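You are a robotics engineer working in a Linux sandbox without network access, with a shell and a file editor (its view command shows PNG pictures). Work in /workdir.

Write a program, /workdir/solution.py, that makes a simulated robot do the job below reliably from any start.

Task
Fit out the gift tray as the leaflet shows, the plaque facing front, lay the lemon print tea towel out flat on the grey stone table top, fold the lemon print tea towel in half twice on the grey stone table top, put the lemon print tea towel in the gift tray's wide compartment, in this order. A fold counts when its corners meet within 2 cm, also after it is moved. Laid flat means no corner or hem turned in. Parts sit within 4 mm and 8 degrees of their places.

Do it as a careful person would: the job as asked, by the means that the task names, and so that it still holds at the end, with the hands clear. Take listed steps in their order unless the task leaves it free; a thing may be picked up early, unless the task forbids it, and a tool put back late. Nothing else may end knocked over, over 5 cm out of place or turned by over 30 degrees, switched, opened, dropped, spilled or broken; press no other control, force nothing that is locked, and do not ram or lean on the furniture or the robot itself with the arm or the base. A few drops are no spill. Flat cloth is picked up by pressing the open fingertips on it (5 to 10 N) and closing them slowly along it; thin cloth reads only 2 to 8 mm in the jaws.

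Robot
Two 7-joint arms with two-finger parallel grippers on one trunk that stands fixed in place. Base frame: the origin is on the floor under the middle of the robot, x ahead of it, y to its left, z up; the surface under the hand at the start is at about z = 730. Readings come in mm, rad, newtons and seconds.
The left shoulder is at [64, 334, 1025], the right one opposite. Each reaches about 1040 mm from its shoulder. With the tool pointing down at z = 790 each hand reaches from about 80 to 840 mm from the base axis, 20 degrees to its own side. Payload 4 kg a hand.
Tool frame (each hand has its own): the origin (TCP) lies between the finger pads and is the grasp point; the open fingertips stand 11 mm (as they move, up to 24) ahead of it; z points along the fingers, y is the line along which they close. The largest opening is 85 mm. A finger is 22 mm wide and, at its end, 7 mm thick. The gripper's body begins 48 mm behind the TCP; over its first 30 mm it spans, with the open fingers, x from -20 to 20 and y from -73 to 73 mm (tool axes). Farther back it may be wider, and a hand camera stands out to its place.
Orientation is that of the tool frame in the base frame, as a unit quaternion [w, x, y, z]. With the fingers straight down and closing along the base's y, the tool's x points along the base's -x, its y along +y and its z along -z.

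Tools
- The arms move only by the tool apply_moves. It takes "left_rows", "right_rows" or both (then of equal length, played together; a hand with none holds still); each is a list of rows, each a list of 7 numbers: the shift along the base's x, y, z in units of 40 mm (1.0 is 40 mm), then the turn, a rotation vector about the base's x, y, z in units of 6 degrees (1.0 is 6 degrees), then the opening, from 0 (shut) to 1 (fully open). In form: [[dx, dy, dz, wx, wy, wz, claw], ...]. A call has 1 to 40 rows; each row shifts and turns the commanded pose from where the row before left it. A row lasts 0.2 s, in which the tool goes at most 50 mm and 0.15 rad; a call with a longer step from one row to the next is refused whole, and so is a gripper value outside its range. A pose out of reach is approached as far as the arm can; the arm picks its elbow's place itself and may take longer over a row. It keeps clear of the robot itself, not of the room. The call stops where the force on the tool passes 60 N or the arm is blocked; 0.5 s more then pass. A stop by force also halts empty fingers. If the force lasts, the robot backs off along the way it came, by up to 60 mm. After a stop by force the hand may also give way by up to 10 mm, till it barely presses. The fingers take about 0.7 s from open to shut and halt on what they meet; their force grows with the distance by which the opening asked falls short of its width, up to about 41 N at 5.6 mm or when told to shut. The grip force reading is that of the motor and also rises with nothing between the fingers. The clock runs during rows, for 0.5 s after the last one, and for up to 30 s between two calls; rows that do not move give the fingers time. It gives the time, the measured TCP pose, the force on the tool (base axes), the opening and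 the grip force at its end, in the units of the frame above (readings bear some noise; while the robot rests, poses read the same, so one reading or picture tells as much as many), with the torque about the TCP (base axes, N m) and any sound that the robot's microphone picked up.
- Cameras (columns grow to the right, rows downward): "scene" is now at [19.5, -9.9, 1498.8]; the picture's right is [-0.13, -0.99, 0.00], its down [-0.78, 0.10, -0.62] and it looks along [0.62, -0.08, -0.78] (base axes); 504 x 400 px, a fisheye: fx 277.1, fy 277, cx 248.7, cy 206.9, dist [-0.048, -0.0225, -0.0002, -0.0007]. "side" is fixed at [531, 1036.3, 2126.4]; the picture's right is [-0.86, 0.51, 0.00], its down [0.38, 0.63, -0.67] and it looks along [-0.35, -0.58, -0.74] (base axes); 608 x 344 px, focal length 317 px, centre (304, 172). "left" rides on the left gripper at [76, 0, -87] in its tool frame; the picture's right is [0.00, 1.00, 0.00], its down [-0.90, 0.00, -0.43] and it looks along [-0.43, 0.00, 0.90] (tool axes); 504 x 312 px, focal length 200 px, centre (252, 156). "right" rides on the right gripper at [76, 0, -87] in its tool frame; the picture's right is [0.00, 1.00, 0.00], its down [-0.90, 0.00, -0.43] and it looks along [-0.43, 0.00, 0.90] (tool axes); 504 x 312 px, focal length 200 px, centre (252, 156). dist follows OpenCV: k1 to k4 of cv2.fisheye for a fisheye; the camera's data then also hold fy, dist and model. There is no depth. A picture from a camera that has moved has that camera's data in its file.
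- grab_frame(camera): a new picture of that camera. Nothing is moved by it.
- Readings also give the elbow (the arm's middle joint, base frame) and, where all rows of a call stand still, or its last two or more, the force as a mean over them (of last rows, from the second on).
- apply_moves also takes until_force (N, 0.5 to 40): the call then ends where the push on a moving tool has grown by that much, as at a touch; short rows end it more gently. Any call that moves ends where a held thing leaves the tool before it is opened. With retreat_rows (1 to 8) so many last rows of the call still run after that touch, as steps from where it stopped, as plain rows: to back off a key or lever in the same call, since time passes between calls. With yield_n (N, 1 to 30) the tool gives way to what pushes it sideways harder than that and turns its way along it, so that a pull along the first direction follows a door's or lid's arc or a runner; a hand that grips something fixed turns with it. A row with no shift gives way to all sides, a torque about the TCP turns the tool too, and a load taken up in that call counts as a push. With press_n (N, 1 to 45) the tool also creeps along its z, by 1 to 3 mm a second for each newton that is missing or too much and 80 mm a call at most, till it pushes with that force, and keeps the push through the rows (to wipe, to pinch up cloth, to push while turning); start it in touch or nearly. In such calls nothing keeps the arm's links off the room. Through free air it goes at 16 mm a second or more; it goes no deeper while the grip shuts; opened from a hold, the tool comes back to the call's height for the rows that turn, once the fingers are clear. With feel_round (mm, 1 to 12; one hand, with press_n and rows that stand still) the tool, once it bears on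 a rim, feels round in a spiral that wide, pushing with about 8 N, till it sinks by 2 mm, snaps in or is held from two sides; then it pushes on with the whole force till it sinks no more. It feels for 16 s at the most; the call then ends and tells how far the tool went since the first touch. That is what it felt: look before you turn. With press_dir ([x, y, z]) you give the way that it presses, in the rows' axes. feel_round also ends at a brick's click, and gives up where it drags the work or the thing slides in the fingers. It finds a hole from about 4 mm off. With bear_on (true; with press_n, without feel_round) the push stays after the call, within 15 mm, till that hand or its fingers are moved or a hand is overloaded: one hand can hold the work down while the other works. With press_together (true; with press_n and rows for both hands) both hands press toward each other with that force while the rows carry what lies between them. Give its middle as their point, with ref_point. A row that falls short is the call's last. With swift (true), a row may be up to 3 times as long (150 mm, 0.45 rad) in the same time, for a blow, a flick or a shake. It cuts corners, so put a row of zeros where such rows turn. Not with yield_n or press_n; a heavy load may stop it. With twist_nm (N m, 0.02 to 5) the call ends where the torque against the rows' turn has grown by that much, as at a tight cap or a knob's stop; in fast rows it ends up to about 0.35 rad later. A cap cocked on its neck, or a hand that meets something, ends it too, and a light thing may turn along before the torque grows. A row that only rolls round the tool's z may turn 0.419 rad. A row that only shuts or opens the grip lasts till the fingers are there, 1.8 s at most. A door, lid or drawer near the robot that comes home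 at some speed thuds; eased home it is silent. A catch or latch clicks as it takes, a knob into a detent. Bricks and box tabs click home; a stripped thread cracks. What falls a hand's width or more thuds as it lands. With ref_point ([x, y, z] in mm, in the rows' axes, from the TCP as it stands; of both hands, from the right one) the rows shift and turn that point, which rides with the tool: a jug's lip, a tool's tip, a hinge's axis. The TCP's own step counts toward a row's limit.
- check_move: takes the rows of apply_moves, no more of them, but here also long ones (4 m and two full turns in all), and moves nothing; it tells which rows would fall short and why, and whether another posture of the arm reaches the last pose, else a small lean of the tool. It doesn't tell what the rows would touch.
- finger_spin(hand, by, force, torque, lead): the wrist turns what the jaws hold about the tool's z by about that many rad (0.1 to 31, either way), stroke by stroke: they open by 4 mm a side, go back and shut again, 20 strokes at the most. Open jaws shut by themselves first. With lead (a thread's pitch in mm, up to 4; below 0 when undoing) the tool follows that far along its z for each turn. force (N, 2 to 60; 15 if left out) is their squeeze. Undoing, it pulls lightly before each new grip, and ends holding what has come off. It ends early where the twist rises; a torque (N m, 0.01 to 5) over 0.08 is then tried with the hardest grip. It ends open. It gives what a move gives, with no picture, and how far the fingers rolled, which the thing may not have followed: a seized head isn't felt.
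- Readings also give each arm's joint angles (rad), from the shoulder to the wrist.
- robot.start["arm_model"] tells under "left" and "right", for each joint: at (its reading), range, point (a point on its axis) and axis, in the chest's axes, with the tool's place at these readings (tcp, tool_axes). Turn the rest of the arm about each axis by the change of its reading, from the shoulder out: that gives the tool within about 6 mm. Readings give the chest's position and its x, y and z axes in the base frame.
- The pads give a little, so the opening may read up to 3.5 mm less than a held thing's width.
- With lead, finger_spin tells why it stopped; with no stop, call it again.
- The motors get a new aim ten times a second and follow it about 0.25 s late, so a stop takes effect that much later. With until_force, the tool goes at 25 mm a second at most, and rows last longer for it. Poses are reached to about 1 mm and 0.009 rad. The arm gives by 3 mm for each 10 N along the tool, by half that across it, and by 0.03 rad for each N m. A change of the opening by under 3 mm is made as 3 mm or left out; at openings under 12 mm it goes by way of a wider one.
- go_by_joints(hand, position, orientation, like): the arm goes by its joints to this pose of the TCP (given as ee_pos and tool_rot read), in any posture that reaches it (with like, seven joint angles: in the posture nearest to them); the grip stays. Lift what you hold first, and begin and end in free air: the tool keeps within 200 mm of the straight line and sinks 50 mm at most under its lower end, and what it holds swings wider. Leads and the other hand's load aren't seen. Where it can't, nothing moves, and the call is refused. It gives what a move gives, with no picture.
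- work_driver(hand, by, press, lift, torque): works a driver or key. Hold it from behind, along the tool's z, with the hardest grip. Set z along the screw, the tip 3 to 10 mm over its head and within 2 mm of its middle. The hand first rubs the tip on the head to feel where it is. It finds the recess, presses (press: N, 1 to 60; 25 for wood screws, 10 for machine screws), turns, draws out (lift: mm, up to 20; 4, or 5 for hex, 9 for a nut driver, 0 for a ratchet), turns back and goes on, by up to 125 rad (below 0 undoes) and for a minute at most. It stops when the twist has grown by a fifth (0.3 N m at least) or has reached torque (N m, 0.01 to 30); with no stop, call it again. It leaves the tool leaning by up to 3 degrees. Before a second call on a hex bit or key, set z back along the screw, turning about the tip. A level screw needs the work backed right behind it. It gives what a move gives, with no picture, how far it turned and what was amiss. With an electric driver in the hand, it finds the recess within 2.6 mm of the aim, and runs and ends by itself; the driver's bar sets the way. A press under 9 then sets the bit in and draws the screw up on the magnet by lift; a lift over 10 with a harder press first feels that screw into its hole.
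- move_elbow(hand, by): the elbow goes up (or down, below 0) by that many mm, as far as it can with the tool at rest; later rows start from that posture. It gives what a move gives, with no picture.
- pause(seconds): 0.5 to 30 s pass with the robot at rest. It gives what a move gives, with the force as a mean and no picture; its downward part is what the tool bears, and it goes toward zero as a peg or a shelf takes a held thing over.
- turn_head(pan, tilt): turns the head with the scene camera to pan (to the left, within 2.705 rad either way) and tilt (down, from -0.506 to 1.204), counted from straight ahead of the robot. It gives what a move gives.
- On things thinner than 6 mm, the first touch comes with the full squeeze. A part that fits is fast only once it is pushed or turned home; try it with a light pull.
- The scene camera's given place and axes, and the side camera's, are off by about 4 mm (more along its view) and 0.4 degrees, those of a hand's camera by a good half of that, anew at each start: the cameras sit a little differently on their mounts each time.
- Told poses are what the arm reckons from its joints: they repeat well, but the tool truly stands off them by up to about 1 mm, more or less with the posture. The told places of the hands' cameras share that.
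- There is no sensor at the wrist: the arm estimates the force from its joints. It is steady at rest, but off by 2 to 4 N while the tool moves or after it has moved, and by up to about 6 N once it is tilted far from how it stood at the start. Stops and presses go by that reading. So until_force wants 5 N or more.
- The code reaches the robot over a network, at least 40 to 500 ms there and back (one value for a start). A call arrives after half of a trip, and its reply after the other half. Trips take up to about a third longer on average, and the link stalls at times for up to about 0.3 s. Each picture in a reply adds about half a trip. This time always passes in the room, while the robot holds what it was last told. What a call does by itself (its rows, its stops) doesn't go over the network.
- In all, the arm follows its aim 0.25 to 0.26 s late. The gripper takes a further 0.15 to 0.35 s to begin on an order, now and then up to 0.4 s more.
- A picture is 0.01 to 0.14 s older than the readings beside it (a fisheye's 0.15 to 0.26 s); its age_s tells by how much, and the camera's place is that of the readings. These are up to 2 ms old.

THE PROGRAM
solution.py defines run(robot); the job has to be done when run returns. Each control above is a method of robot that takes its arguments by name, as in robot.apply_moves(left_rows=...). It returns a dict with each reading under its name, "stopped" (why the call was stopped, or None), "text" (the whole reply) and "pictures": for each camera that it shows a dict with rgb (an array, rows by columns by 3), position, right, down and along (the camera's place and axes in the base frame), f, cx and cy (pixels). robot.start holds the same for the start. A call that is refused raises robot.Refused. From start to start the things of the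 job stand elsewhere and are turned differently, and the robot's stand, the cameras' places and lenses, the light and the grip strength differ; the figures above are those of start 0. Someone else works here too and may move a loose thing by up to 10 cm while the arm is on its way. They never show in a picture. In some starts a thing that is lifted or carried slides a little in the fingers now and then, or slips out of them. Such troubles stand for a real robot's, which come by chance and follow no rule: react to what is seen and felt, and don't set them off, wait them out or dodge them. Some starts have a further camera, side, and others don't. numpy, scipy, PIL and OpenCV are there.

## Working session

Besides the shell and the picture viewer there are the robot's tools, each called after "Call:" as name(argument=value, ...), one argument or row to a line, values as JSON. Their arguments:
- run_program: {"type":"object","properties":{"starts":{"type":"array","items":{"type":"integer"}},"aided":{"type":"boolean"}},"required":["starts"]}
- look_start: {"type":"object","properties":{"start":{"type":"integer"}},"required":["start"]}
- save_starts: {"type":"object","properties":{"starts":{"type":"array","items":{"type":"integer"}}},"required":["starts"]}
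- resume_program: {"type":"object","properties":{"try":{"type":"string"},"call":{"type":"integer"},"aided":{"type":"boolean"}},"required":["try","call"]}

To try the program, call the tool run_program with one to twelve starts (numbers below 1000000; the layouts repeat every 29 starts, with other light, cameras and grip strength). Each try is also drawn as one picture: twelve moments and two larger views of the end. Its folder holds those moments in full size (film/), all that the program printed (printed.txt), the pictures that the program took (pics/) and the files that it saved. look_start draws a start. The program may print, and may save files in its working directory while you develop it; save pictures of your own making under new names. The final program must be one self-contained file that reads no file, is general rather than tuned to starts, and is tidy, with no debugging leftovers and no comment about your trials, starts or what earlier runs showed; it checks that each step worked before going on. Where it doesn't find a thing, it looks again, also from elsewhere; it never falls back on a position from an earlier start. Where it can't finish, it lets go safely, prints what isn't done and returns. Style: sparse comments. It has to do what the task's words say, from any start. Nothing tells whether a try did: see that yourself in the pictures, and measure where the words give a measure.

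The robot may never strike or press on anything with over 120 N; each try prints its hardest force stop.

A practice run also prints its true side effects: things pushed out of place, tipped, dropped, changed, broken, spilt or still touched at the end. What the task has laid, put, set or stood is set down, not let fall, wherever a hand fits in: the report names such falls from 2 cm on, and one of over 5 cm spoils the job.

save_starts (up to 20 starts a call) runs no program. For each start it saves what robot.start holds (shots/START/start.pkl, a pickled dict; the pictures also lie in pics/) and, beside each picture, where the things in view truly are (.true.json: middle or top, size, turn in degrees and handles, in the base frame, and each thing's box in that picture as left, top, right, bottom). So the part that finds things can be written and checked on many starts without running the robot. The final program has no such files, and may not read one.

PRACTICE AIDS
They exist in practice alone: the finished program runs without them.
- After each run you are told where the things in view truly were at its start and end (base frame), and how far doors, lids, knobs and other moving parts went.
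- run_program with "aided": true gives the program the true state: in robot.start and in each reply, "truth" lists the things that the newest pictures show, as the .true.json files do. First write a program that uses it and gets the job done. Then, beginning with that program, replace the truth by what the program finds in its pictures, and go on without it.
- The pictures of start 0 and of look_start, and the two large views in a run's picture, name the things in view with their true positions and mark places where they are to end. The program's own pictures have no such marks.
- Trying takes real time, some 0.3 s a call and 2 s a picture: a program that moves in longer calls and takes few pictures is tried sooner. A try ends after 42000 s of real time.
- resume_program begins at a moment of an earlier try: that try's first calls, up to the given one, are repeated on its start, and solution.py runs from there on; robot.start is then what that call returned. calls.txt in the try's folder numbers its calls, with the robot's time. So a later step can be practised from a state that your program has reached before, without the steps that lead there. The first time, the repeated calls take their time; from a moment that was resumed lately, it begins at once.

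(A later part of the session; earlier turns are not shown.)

Call:
run_program(
  starts=[89,92,96,97,99,101,102,103,106,108,111,114],
  aided=true,
)

```text
start 89: the program ran to its end; ended at 819 s after 301 calls; force stops 0; side effects: none; picture: runs/023_start89/film.png
truly, at the start (base frame, mm): wooden gift tray middle [389.0, -768.0, 748.0], turned -135.0 degrees; tray divider middle [394.0, -104.0, 761.0], turned -88.0 degrees; blue gift cup middle [383.0, 12.0, 764.0], turned 44.0 degrees; yellow gift cup middle [449.0, 90.0, 749.0], turned -6.0 degrees; green gift cup middle [276.0, -43.0, 764.0], turned 106.0 degrees; citrus candle middle [266.0, 20.0, 764.0], turned 86.0 degrees; gift plaque middle [513.0, -12.0, 768.0], turned -88.0 degrees; lemon print tea towel middle [326.0, -365.0, 749.0], its own corners [[411.0, -352.0, 731.0], [287.0, -250.0, 731.0], [251.0, -497.0, 731.0], [450.0, -412.0, 732.0]], 31% lying open; grey stone table top top [584.0, -386.0, 730.0], turned 86.0 degrees; gift tray's wide compartment top [422.0, -735.0, 736.0], turned -135.0 degrees; cup board middle [392.0, -44.0, 740.0], turned -88.0 degrees
truly, at the end (base frame, mm): wooden gift tray middle [390.0, -766.0, 748.0], turned -135.0 degrees; tray divider middle [352.0, -802.0, 759.0], turned -134.0 degrees; blue gift cup middle [250.0, -768.0, 764.0], turned -20.0 degrees; yellow gift cup middle [291.0, -809.0, 764.0], turned -9.0 degrees; green gift cup middle [332.0, -850.0, 764.0], turned 59.0 degrees; citrus candle middle [373.0, -891.0, 765.0], turned -47.0 degrees; gift plaque middle [399.0, -917.0, 768.0], turned -135.0 degrees; lemon print tea towel middle [518.0, -19.0, 740.0], its own corners [[340.0, -61.0, 731.0], [647.0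, 59.0, 750.0], [654.0, 129.0, 731.0], [600.0, -141.0, 737.0]], 40% lying open; grey stone table top top [584.0, -386.0, 730.0], turned 86.0 degrees; gift tray's wide compartment top [423.0, -734.0, 736.0], turned -135.0 degrees; terracotta tile middle [434.0, 460.0, 734.0], turned -94.0 degrees; folded blue t-shirt middle [627.0, 437.0, 781.0], turned -94.0 degrees; folded blue t-shirt middle [628.0, 432.0, 761.0], turned -93.0 degrees; folded blue t-shirt middle [626.0, 438.0, 740.0], turned -95.0 degrees

start 92: the program ran to its end; ended at 763 s after 328 calls; force stops 0; side effects: none; picture: runs/023_start92/film.png
truly, at the start (base frame, mm): wooden gift tray middle [465.0, -684.0, 748.0], turned -99.0 degrees; tray divider middle [360.0, -27.0, 761.0], turned -110.0 degrees; blue gift cup middle [261.0, 62.0, 764.0], turned 110.0 degrees; yellow gift cup middle [401.0, 81.0, 764.0], turned -110.0 degrees; green gift cup middle [338.0, 116.0, 764.0], turned -124.0 degrees; citrus candle middle [427.0, 1.0, 764.0], turned -89.0 degrees; gift plaque middle [504.0, 15.0, 768.0], turned -110.0 degrees; lemon print tea towel middle [415.0, -246.0, 749.0], its own corners [[516.0, -219.0, 731.0], [368.0, -140.0, 731.0], [369.0, -377.0, 731.0], [537.0, -264.0, 733.0]], 28% lying open; grey stone table top top [611.0, -296.0, 730.0], turned 93.0 degrees; gift tray's wide compartment top [472.0, -638.0, 736.0], turned -99.0 degrees; cup board middle [380.0, 30.0, 740.0], turned -110.0 degrees; gift tray leaflet middle [860.0, -514.0, 863.0], turned -76.0 degrees
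truly, at the end (base frame, mm): wooden gift tray middle [418.0, -255.0, 748.0], turned -171.0 degrees; tray divider middle [363.0, -263.0, 759.0], turned -170.0 degrees; blue gift cup middle [302.0, -175.0, 764.0], turned 14.0 degrees; yellow gift cup middle [311.0, -233.0, 764.0], turned 142.0 degrees; green gift cup middle [321.0, -290.0, 764.0], turned 113.0 degrees; citrus candle middle [330.0, -346.0, 765.0], turned -170.0 degrees; gift plaque middle [337.0, -383.0, 768.0], turned -171.0 degrees; lemon print tea towel middle [294.0, 28.0, 743.0], its own corners [[251.0, 171.0, 731.0], [299.0, -123.0, 731.0], [248.0, -92.0, 763.0], [218.0, 211.0, 731.0]], 24% lying open; grey stone table top top [611.0, -296.0, 730.0], turned 93.0 degrees; gift tray's wide compartment top [463.0, -248.0, 736.0], turned -171.0 degrees; folded blue t-shirt middle [561.0, 527.0, 781.0], turned -87.0 degrees; folded blue t-shirt middle [562.0, 522.0, 761.0], turned -86.0 degrees; terracotta tile middle [367.0, 528.0, 734.0], turned -87.0 degrees; folded blue t-shirt middle [560.0, 528.0, 740.0], turned -89.0 degrees

start 96: the program ran to its end; ended at 1049 s after 461 calls; force stops 0; side effects: none; picture: runs/023_start96/film.png
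truly, at the start (base frame, mm): wooden gift tray middle [415.0, -481.0, 748.0], turned -166.0 degrees; tray divider middle [395.0, 186.0, 761.0], turned -83.0 degrees; blue gift cup middle [342.0, 221.0, 764.0], turned 178.0 degrees; yellow gift cup middle [337.0, 317.0, 764.0], turned -11.0 degrees; green gift cup middle [413.0, 383.0, 749.0], turned -165.0 degrees; citrus candle middle [456.0, 274.0, 764.0], turned 80.0 degrees; gift plaque middle [504.0, 290.0, 768.0], turned -83.0 degrees; lemon print tea towel middle [351.0, -58.0, 746.0], its own corners [[438.0, -23.0, 731.0], [299.0, 53.0, 731.0], [316.0, -184.0, 731.0], [505.0, -161.0, 732.0]], 36% lying open; grey stone table top top [592.0, -65.0, 730.0], turned 90.0 degrees; gift tray's wide compartment top [459.0, -471.0, 736.0], turned -166.0 degrees; cup board middle [387.0, 246.0, 740.0], turned -83.0 degrees
truly, at the end (base frame, mm): wooden gift tray middle [417.0, -480.0, 748.0], turned -166.0 degrees; tray divider middle [362.0, -492.0, 759.0], turned -166.0 degrees; blue gift cup middle [294.0, -409.0, 764.0], turned -18.0 degrees; yellow gift cup middle [309.0, -466.0, 764.0], turned 60.0 degrees; green gift cup middle [323.0, -522.0, 764.0], turned -150.0 degrees; citrus candle middle [337.0, -578.0, 765.0], turned -27.0 degrees; gift plaque middle [347.0, -621.0, 768.0], turned -166.0 degrees; lemon print tea towel middle [447.0, -514.0, 754.0], its own corners [[444.0, -531.0, 737.0], [363.0, -415.0, 737.0], [368.0, -387.0, 737.0], [388.0, -526.0, 738.0]], 25% lying open; grey stone table top top [592.0, -65.0, 730.0], turned 90.0 degrees; gift tray's wide compartment top [461.0, -469.0, 736.0], turned -166.0 degrees; folded blue t-shirt middle [578.0, 759.0, 781.0], turned -90.0 degrees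; folded blue t-shirt middle [578.0, 754.0, 761.0], turned -89.0 degrees; terracotta tile middle [383.0, 768.0, 734.0], turned -90.0 degrees; folded blue t-shirt middle [577.0, 760.0, 740.0], turned -91.0 degrees

start 97: the program ran to its end; ended at 829 s after 362 calls; force stops 0; side effects: none; picture: runs/023_start97/film.png
truly, at the start (base frame, mm): wooden gift tray middle [459.0, -477.0, 748.0], turned 179.0 degrees; tray divider middle [400.0, 211.0, 761.0], turned -83.0 degrees; blue gift cup middle [390.0, 269.0, 764.0], turned -74.0 degrees; yellow gift cup middle [362.0, 402.0, 749.0], turned 7.0 degrees; green gift cup middle [303.0, 304.0, 764.0], turned -87.0 degrees; citrus candle middle [429.0, 359.0, 764.0], turned 63.0 degrees; gift plaque middle [509.0, 314.0, 768.0], turned -83.0 degrees; lemon print tea towel middle [386.0, 33.0, 749.0], its own corners [[471.0, 43.0, 731.0], [355.0, 152.0, 731.0], [351.0, -97.0, 731.0], [495.0, 32.0, 732.0]], 29% lying open; grey stone table top top [596.0, -42.0, 730.0], turned 92.0 degrees; gift tray's wide compartment top [505.0, -478.0, 736.0], turned 179.0 degrees; cup board middle [392.0, 270.0, 740.0], turned -83.0 degrees
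truly, at the end (base frame, mm): wooden gift tray middle [457.0, -474.0, 748.0], turned 179.0 degrees; tray divider middle [402.0, -472.0, 759.0], turned 179.0 degrees; blue gift cup middle [358.0, -374.0, 764.0], turned 17.0 degrees; yellow gift cup middle [356.0, -432.0, 764.0], turned 46.0 degrees; green gift cup middle [355.0, -490.0, 764.0], turned -36.0 degrees; citrus candle middle [354.0, -547.0, 765.0], turned -85.0 degrees; gift plaque middle [352.0, -591.0, 768.0], turned 179.0 degrees; lemon print tea towel middle [516.0, 13.0, 738.0], its own corners [[543.0, -110.0, 731.0], [319.0, 170.0, 731.0], [629.0, 207.0, 731.0], [586.0, -176.0, 731.0]], 63% lying open; grey stone table top top [596.0, -42.0, 730.0], turned 92.0 degrees; gift tray's wide compartment top [503.0, -476.0, 736.0], turned 179.0 degrees; folded blue t-shirt middle [559.0, 782.0, 781.0], turned -88.0 degrees; folded blue t-shirt middle [559.0, 777.0, 761.0], turned -87.0 degrees; terracotta tile middle [364.0, 786.0, 734.0], turned -88.0 degrees; folded blue t-shirt middle [558.0, 783.0, 740.0], turned -90.0 degrees

start 99: the program ran to its end; ended at 1057 s after 448 calls; force stops 0; side effects: gt towel is still touched; picture: runs/023_start99/film.png
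truly, at the start (base frame, mm): wooden gift tray middle [480.0, -716.0, 748.0], turned -71.0 degrees; tray divider middle [403.0, -36.0, 761.0], turned -86.0 degrees; blue gift cup middle [467.0, 12.0, 764.0], turned -24.0 degrees; yellow gift cup middle [367.0, 82.0, 764.0], turned 32.0 degrees; green gift cup middle [270.0, 28.0, 764.0], turned 43.0 degrees; citrus candle middle [470.0, 145.0, 748.0], turned 177.0 degrees; gift plaque middle [519.0, 60.0, 768.0], turned -86.0 degrees; lemon print tea towel middle [375.0, -316.0, 749.0], its own corners [[458.0, -292.0, 731.0], [322.0, -218.0, 731.0], [337.0, -456.0, 731.0], [494.0, -354.0, 731.0]], 30% lying open; grey stone table top top [632.0, -307.0, 730.0], turned 94.0 degrees; gift tray's wide compartment top [465.0, -672.0, 736.0], turned -71.0 degrees; cup board middle [399.0, 23.0, 740.0], turned -86.0 degrees
truly, at the end (base frame, mm): wooden gift tray middle [478.0, -709.0, 748.0], turned -72.0 degrees; tray divider middle [494.0, -762.0, 759.0], turned -72.0 degrees; blue gift cup middle [415.0, -835.0, 764.0], turned 28.0 degrees; yellow gift cup middle [471.0, -817.0, 764.0], turned -6.0 degrees; green gift cup middle [526.0, -800.0, 764.0], turned -6.0 degrees; citrus candle middle [581.0, -782.0, 765.0], turned 85.0 degrees; gift plaque middle [619.0, -770.0, 768.0], turned -72.0 degrees; lemon print tea towel middle [210.0, 19.0, 723.0], its own corners [[163.0, 110.0, 672.0], [171.0, 13.0, 682.0], [196.0, 39.0, 601.0], [193.0, 144.0, 674.0]], 19% lying open; grey stone table top top [632.0, -307.0, 730.0], turned 94.0 degrees; gift tray's wide compartment top [464.0, -665.0, 736.0], turned -72.0 degrees; folded blue t-shirt middle [563.0, 515.0, 781.0], turned -86.0 degrees; folded blue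 t-shirt middle [564.0, 510.0, 761.0], turned -85.0 degrees; terracotta tile middle [368.0, 511.0, 734.0], turned -86.0 degrees; folded blue t-shirt middle [562.0, 516.0, 740.0], turned -88.0 degrees

start 101: the program ran to its end; ended at 1088 s after 437 calls; force stops 0; side effects: none; picture: runs/023_start101/film.png
truly, at the start (base frame, mm): wooden gift tray middle [392.0, -631.0, 748.0], turned -84.0 degrees; tray divider middle [407.0, 76.0, 761.0], turned -90.0 degrees; blue gift cup middle [317.0, 131.0, 764.0], turned 87.0 degrees; yellow gift cup middle [409.0, 191.0, 764.0], turned -90.0 degrees; green gift cup middle [321.0, 202.0, 764.0], turned -133.0 degrees; citrus candle middle [491.0, 168.0, 764.0], turned -178.0 degrees; gift plaque middle [528.0, 164.0, 768.0], turned -90.0 degrees; lemon print tea towel middle [369.0, -204.0, 746.0], its own corners [[459.0, -195.0, 731.0], [339.0, -86.0, 731.0], [324.0, -335.0, 731.0], [481.0, -212.0, 741.0]], 30% lying open; grey stone table top top [603.0, -227.0, 730.0], turned 90.0 degrees; gift tray's wide compartment top [387.0, -585.0, 736.0], turned -84.0 degrees; cup board middle [406.0, 136.0, 740.0], turned -90.0 degrees
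truly, at the end (base frame, mm): wooden gift tray middle [392.0, -607.0, 748.0], turned -87.0 degrees; tray divider middle [394.0, -663.0, 759.0], turned -87.0 degrees; blue gift cup middle [298.0, -713.0, 764.0], turned 64.0 degrees; yellow gift cup middle [356.0, -710.0, 764.0], turned -123.0 degrees; green gift cup middle [414.0, -708.0, 764.0], turned -177.0 degrees; citrus candle middle [472.0, -706.0, 765.0], turned 179.0 degrees; gift plaque middle [516.0, -704.0, 768.0], turned -87.0 degrees; lemon print tea towel middle [366.0, -588.0, 745.0], its own corners [[491.0, -591.0, 737.0], [427.0, -658.0, 755.0], [486.0, -642.0, 738.0], [516.0, -627.0, 737.0]], 26% lying open; grey stone table top top [603.0, -227.0, 730.0], turned 90.0 degrees; gift tray's wide compartment top [390.0, -562.0, 736.0], turned -87.0 degrees; folded blue t-shirt middle [593.0, 597.0, 781.0], turned -90.0 degrees; terracotta tile middle [399.0, 608.0, 734.0], turned -90.0 degrees; folded blue t-shirt middle [594.0, 592.0, 761.0], turned -89.0 degrees; folded blue t-shirt middle [592.0, 599.0, 740.0], turned -92.0 degrees

start 102: the program ran to its end; ended at 1103 s after 480 calls; force stops 0; side effects: none; picture: runs/023_start102/film.png
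truly, at the start (base frame, mm): wooden gift tray middle [383.0, -733.0, 748.0], turned -105.0 degrees; tray divider middle [414.0, -79.0, 761.0], turned -111.0 degrees; blue gift cup middle [430.0, -28.0, 764.0], turned 26.0 degrees; yellow gift cup middle [345.0, 148.0, 749.0], turned 163.0 degrees; green gift cup middle [454.0, 111.0, 749.0], turned -25.0 degrees; citrus candle middle [366.0, 4.0, 764.0], turned 101.0 degrees; gift plaque middle [560.0, -40.0, 768.0], turned -111.0 degrees; lemon print tea towel middle [326.0, -336.0, 747.0], its own corners [[409.0, -349.0, 731.0], [319.0, -222.0, 731.0], [219.0, -442.0, 731.0], [429.0, -414.0, 732.0]], 31% lying open; grey stone table top top [605.0, -354.0, 730.0], turned 85.0 degrees; gift tray's wide compartment top [394.0, -689.0, 736.0], turned -105.0 degrees; cup board middle [436.0, -22.0, 740.0], turned -111.0 degrees
truly, at the end (base frame, mm): wooden gift tray middle [380.0, -733.0, 748.0], turned -105.0 degrees; tray divider middle [365.0, -786.0, 759.0], turned -105.0 degrees; blue gift cup middle [259.0, -804.0, 764.0], turned -24.0 degrees; yellow gift cup middle [315.0, -820.0, 764.0], turned 41.0 degrees; green gift cup middle [371.0, -835.0, 764.0], turned -78.0 degrees; citrus candle middle [426.0, -852.0, 765.0], turned 86.0 degrees; gift plaque middle [468.0, -863.0, 768.0], turned -105.0 degrees; lemon print tea towel middle [406.0, -712.0, 748.0], its own corners [[352.0, -776.0, 792.0], [352.0, -700.0, 753.0], [282.0, -743.0, 737.0], [350.0, -775.0, 791.0]], 25% lying open; grey stone table top top [605.0, -354.0, 730.0], turned 85.0 degrees; gift tray's wide compartment top [393.0, -689.0, 736.0], turned -105.0 degrees; terracotta tile middle [470.0, 495.0, 734.0], turned -95.0 degrees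; folded blue t-shirt middle [663.0, 468.0, 781.0], turned -95.0 degrees; folded blue t-shirt middle [663.0, 463.0, 761.0], turned -94.0 degrees; folded blue t-shirt middle [662.0, 470.0, 740.0], turned -96.0 degrees; gift tray leaflet middle [760.0, -667.0, 863.0], turned -92.0 degrees

start 103: the program ran to its end; ended at 866 s after 380 calls; force stops 0; side effects: none; picture: runs/023_start103/film.png
truly, at the start (base frame, mm): wooden gift tray middle [490.0, -655.0, 748.0], turned 171.0 degrees; tray divider middle [445.0, 59.0, 761.0], turned -68.0 degrees; blue gift cup middle [357.0, 106.0, 764.0], turned -150.0 degrees; yellow gift cup middle [405.0, 167.0, 764.0], turned -68.0 degrees; green gift cup middle [283.0, 98.0, 764.0], turned 67.0 degrees; citrus candle middle [457.0, 124.0, 764.0], turned 81.0 degrees; gift plaque middle [525.0, 186.0, 768.0], turned -68.0 degrees; lemon print tea towel middle [367.0, -204.0, 749.0], its own corners [[450.0, -182.0, 731.0], [314.0, -101.0, 731.0], [336.0, -347.0, 731.0], [504.0, -203.0, 731.0]], 29% lying open; grey stone table top top [608.0, -237.0, 730.0], turned 90.0 degrees; gift tray's wide compartment top [536.0, -663.0, 736.0], turned 171.0 degrees; cup board middle [423.0, 115.0, 740.0], turned -68.0 degrees
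truly, at the end (base frame, mm): wooden gift tray middle [423.0, -251.0, 748.0], turned -171.0 degrees; tray divider middle [369.0, -259.0, 759.0], turned -172.0 degrees; blue gift cup middle [308.0, -169.0, 764.0], turned 99.0 degrees; yellow gift cup middle [317.0, -226.0, 764.0], turned 166.0 degrees; green gift cup middle [326.0, -284.0, 764.0], turned -73.0 degrees; citrus candle middle [335.0, -342.0, 765.0], turned -15.0 degrees; gift plaque middle [340.0, -377.0, 768.0], turned -171.0 degrees; lemon print tea towel middle [438.0, 65.0, 735.0], its own corners [[372.0, 169.0, 731.0], [396.0, 175.0, 731.0], [360.0, 166.0, 737.0], [360.0, 171.0, 731.0]], 27% lying open; grey stone table top top [608.0, -237.0, 730.0], turned 90.0 degrees; gift tray's wide compartment top [469.0, -244.0, 736.0], turned -171.0 degrees; folded blue t-shirt middle [590.0, 587.0, 781.0], turned -90.0 degrees; terracotta tile middle [396.0, 596.0, 734.0], turned -90.0 degrees; folded blue t-shirt middle [591.0, 582.0, 761.0], turned -89.0 degrees; folded blue t-shirt middle [589.0, 589.0, 740.0], turned -91.0 degrees

start 106: the program ran to its end; ended at 804 s after 323 calls; force stops 0; side effects: none; picture: runs/023_start106/film.png
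truly, at the start (base frame, mm): wooden gift tray middle [503.0, -769.0, 748.0], turned -95.0 degrees; tray divider middle [405.0, -76.0, 761.0], turned -74.0 degrees; blue gift cup middle [370.0, -41.0, 764.0], turned 3.0 degrees; yellow gift cup middle [462.0, 2.0, 764.0], turned 25.0 degrees; green gift cup middle [306.0, 82.0, 749.0], turned -153.0 degrees; citrus candle middle [432.0, 54.0, 764.0], turned 99.0 degrees; gift plaque middle [497.0, 42.0, 768.0], turned -74.0 degrees; lemon print tea towel middle [387.0, -381.0, 753.0], its own corners [[470.0, -363.0, 731.0], [350.0, -267.0, 731.0], [325.0, -510.0, 731.0], [491.0, -410.0, 731.0]], 26% lying open; grey stone table top top [641.0, -360.0, 730.0], turned 96.0 degrees; gift tray's wide compartment top [507.0, -723.0, 736.0], turned -95.0 degrees; cup board middle [388.0, -19.0, 740.0], turned -74.0 degrees; gift tray leaflet middle [852.0, -700.0, 863.0], turned -86.0 degrees
truly, at the end (base frame, mm): wooden gift tray middle [438.0, -262.0, 748.0], turned -166.0 degrees; tray divider middle [385.0, -275.0, 759.0], turned 15.0 degrees; blue gift cup middle [316.0, -192.0, 764.0], turned -95.0 degrees; yellow gift cup middle [330.0, -248.0, 764.0], turned -84.0 degrees; green gift cup middle [345.0, -304.0, 764.0], turned -65.0 degrees; citrus candle middle [360.0, -361.0, 765.0], turned 153.0 degrees; gift plaque middle [369.0, -396.0, 768.0], turned -166.0 degrees; lemon print tea towel middle [286.0, -14.0, 744.0], its own corners [[213.0, 141.0, 731.0], [419.0, -79.0, 731.0], [251.0, -151.0, 747.0], [224.0, 109.0, 749.0]], 25% lying open; grey stone table top top [641.0, -360.0, 730.0], turned 96.0 degrees; gift tray's wide compartment top [483.0, -250.0, 736.0], turned -166.0 degrees; folded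 blue t-shirt middle [537.0, 458.0, 781.0], turned -84.0 degrees; folded blue t-shirt middle [538.0, 453.0, 761.0], turned -82.0 degrees; terracotta tile middle [343.0, 447.0, 734.0], turned -84.0 degrees; folded blue t-shirt middle [536.0, 459.0, 740.0], turned -85.0 degrees

start 108: the program ran to its end; ended at 1229 s after 480 calls; force stops 0; side effects: none; picture: runs/023_start108/film.png
truly, at the start (base frame, mm): wooden gift tray middle [433.0, -463.0, 748.0], turned -12.0 degrees; tray divider middle [409.0, 219.0, 761.0], turned -95.0 degrees; blue gift cup middle [331.0, 294.0, 764.0], turned -149.0 degrees; yellow gift cup middle [421.0, 333.0, 764.0], turned -95.0 degrees; green gift cup middle [292.0, 419.0, 749.0], turned -179.0 degrees; citrus candle middle [457.0, 272.0, 764.0], turned -174.0 degrees; gift plaque middle [537.0, 296.0, 768.0], turned -95.0 degrees; lemon print tea towel middle [382.0, -77.0, 746.0], its own corners [[462.0, -63.0, 731.0], [337.0, 30.0, 731.0], [333.0, -209.0, 731.0], [502.0, -123.0, 731.0]], 32% lying open; grey stone table top top [610.0, -61.0, 730.0], turned 88.0 degrees; gift tray's wide compartment top [388.0, -454.0, 736.0], turned -12.0 degrees; cup board middle [413.0, 278.0, 740.0], turned -95.0 degrees; gift tray leaflet middle [810.0, -354.0, 863.0], turned -90.0 degrees
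truly, at the end (base frame, mm): wooden gift tray middle [434.0, -463.0, 748.0], turned -11.0 degrees; tray divider middle [489.0, -473.0, 759.0], turned 169.0 degrees; blue gift cup middle [515.0, -578.0, 764.0], turned 70.0 degrees; yellow gift cup middle [526.0, -522.0, 764.0], turned -104.0 degrees; green gift cup middle [537.0, -465.0, 764.0], turned -166.0 degrees; citrus candle middle [548.0, -407.0, 765.0], turned 175.0 degrees; gift plaque middle [554.0, -372.0, 768.0], turned -11.0 degrees; lemon print tea towel middle [359.0, -418.0, 755.0], its own corners [[396.0, -304.0, 772.0], [393.0, -303.0, 772.0], [436.0, -355.0, 737.0], [428.0, -367.0, 761.0]], 25% lying open; grey stone table top top [610.0, -61.0, 730.0], turned 88.0 degrees; gift tray's wide compartment top [389.0, -454.0, 736.0], turned -11.0 degrees; folded blue t-shirt middle [622.0, 764.0, 781.0], turned -92.0 degrees; terracotta tile middle [428.0, 779.0, 734.0], turned -92.0 degrees; folded blue t-shirt middle [623.0, 759.0, 761.0], turned -91.0 degrees; cup board middle [410.0, 279.0, 740.0], turned -95.0 degrees; folded blue t-shirt middle [621.0, 765.0, 740.0], turned -93.0 degrees

start 111: the program ran to its end; ended at 703 s after 260 calls; force stops 0; side effects: none; picture: runs/023_start111/film.png
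truly, at the start (base frame, mm): wooden gift tray middle [415.0, -796.0, 748.0], turned -90.0 degrees; tray divider middle [389.0, -108.0, 761.0], turned -86.0 degrees; blue gift cup middle [447.0, 84.0, 749.0], turned 145.0 degrees; yellow gift cup middle [363.0, 83.0, 749.0], turned -161.0 degrees; green gift cup middle [290.0, 22.0, 764.0], turned -33.0 degrees; citrus candle middle [248.0, -54.0, 764.0], turned 1.0 degrees; gift plaque middle [505.0, -12.0, 768.0], turned -86.0 degrees; lemon print tea towel middle [344.0, -372.0, 747.0], its own corners [[426.0, -361.0, 731.0], [324.0, -251.0, 731.0], [281.0, -489.0, 731.0], [473.0, -464.0, 731.0]], 31% lying open; grey stone table top top [619.0, -378.0, 730.0], turned 94.0 degrees; gift tray's wide compartment top [415.0, -750.0, 736.0], turned -90.0 degrees; cup board middle [385.0, -49.0, 740.0], turned -86.0 degrees
truly, at the end (base frame, mm): wooden gift tray middle [415.0, -791.0, 748.0], turned -90.0 degrees; tray divider middle [366.0, -840.0, 758.0], turned -180.0 degrees; blue gift cup middle [483.0, 88.0, 749.0], turned 155.0 degrees; yellow gift cup middle [461.0, 48.0, 749.0], turned 151.0 degrees; green gift cup middle [730.0, 53.0, 764.0], turned -32.0 degrees; citrus candle middle [690.0, -23.0, 764.0], turned 2.0 degrees; gift plaque middle [942.0, 24.0, 768.0], turned -85.0 degrees; lemon print tea towel middle [475.0, -6.0, 741.0], its own corners [[578.0, -155.0, 731.0], [566.0, 74.0, 736.0], [397.0, 50.0, 731.0], [318.0, -135.0, 741.0]], 52% lying open; grey stone table top top [619.0, -378.0, 730.0], turned 94.0 degrees; gift tray's wide compartment top [415.0, -745.0, 736.0], turned -90.0 degrees; folded blue t-shirt middle [546.0, 444.0, 781.0], turned -86.0 degrees; folded blue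 t-shirt middle [547.0, 439.0, 761.0], turned -85.0 degrees; terracotta tile middle [352.0, 439.0, 734.0], turned -86.0 degrees; folded blue t-shirt middle [545.0, 445.0, 740.0], turned -87.0 degrees

start 114: the program ran to its end; ended at 996 s after 414 calls; force stops 0; side effects: none; picture: runs/023_start114/film.png
truly, at the start (base frame, mm): wooden gift tray middle [490.0, -525.0, 748.0], turned -90.0 degrees; tray divider middle [404.0, 177.0, 761.0], turned -94.0 degrees; blue gift cup middle [345.0, 239.0, 764.0], turned -166.0 degrees; yellow gift cup middle [385.0, 365.0, 749.0], turned -2.0 degrees; green gift cup middle [273.0, 248.0, 764.0], turned 43.0 degrees; citrus candle middle [476.0, 237.0, 764.0], turned 23.0 degrees; gift plaque middle [532.0, 255.0, 768.0], turned -94.0 degrees; lemon print tea towel middle [437.0, -141.0, 748.0], its own corners [[517.0, -115.0, 731.0], [392.0, -20.0, 731.0], [409.0, -274.0, 731.0], [544.0, -132.0, 742.0]], 30% lying open; grey stone table top top [630.0, -94.0, 730.0], turned 92.0 degrees; gift tray's wide compartment top [490.0, -479.0, 736.0], turned -90.0 degrees; cup board middle [408.0, 236.0, 740.0], turned -94.0 degrees
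truly, at the end (base frame, mm): wooden gift tray middle [492.0, -519.0, 748.0], turned -90.0 degrees; tray divider middle [491.0, -575.0, 759.0], turned -90.0 degrees; blue gift cup middle [776.0, 247.0, 764.0], turned -160.0 degrees; yellow gift cup middle [385.0, 365.0, 749.0], turned -2.0 degrees; green gift cup middle [510.0, -620.0, 764.0], turned 84.0 degrees; citrus candle middle [567.0, -621.0, 765.0], turned -31.0 degrees; gift plaque middle [611.0, -621.0, 768.0], turned -90.0 degrees; lemon print tea towel middle [339.0, 22.0, 737.0], its own corners [[247.0, 266.0, 731.0], [477.0, -82.0, 731.0], [321.0, -151.0, 731.0], [471.0, 128.0, 731.0]], 48% lying open; grey stone table top top [630.0, -94.0, 730.0], turned 92.0 degrees; gift tray's wide compartment top [493.0, -473.0, 736.0], turned -90.0 degrees; folded blue t-shirt middle [588.0, 729.0, 781.0], turned -88.0 degrees; terracotta tile middle [394.0, 732.0, 734.0], turned -88.0 degrees; folded blue t-shirt middle [589.0, 724.0, 761.0], turned -87.0 degrees; folded blue t-shirt middle [587.0, 730.0, 740.0], turned -89.0 degrees
```

```bash
cd /workdir; for d in runs/023*; do echo $d $(grep -E "SPREAD|FOLD1|FOLD2|TRAY |RELAY|Trouble|Error" $d/out.txt | tr '\n' ';'); done
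```

```text
runs/023_start101 SPREAD False 400;FOLD1 [336. 241.] [49, 61, 248, 277, 309, 337];FOLD2 [180. 263.] [23, 44, 65, 70, 83, 86];TRAY True [31, 43, 47, 64, 88, 94];
runs/023_start102 SPREAD False 392;FOLD1 [330. 246.] [27, 61, 245, 272, 306, 333];FOLD2 [174. 249.] [12, 27, 36, 130, 140, 145];TRAY True [4, 83, 88, 90, 94, 98];
runs/023_start103 SPREAD False 394;FOLD1 [318. 231.] [10, 24, 290, 293, 305, 309];FOLD2 [168. 240.] [8, 12, 14, 25, 36, 38]; raise Trouble("the tray is not to be seen");<run_path>.Trouble: the tray is not to be seen;
runs/023_start106 SPREAD False 228; raise Trouble("the tray is not to be seen");<run_path>.Trouble: the tray is not to be seen;
runs/023_start108 SPREAD False 409;FOLD1 [321. 233.] [5, 26, 296, 300, 312, 317];FOLD2 [298. 238.] [9, 48, 248, 255, 291, 298];TRAY True [4, 28, 73, 74, 76, 77];
runs/023_start111 TRAY FAILED the divider is not in its place;SPREAD False 288;
runs/023_start114 TRAY FAILED the yellow cup is not in its place;SPREAD False 201;
runs/023_start89 SPREAD False 260;
runs/023_start92 SPREAD False 339; raise Trouble("the tray is not to be seen");<run_path>.Trouble: the tray is not to be seen;
runs/023_start96 SPREAD False 330;FOLD1 [318. 229.] [7, 14, 303, 306, 308, 311];FOLD2 [240. 256.] [22, 138, 143, 148, 152, 169];TRAY True [30, 55, 113, 140, 141, 164];
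runs/023_start97 SPREAD False 306;
runs/023_start99 SPREAD False 362;FOLD1 [318. 231.] [10, 33, 283, 291, 308, 316];FOLD2 [189. 240.] [38, 84, 135, 135, 141, 150];TRAY False [37, 86, 127, 136, 138, 147];
```

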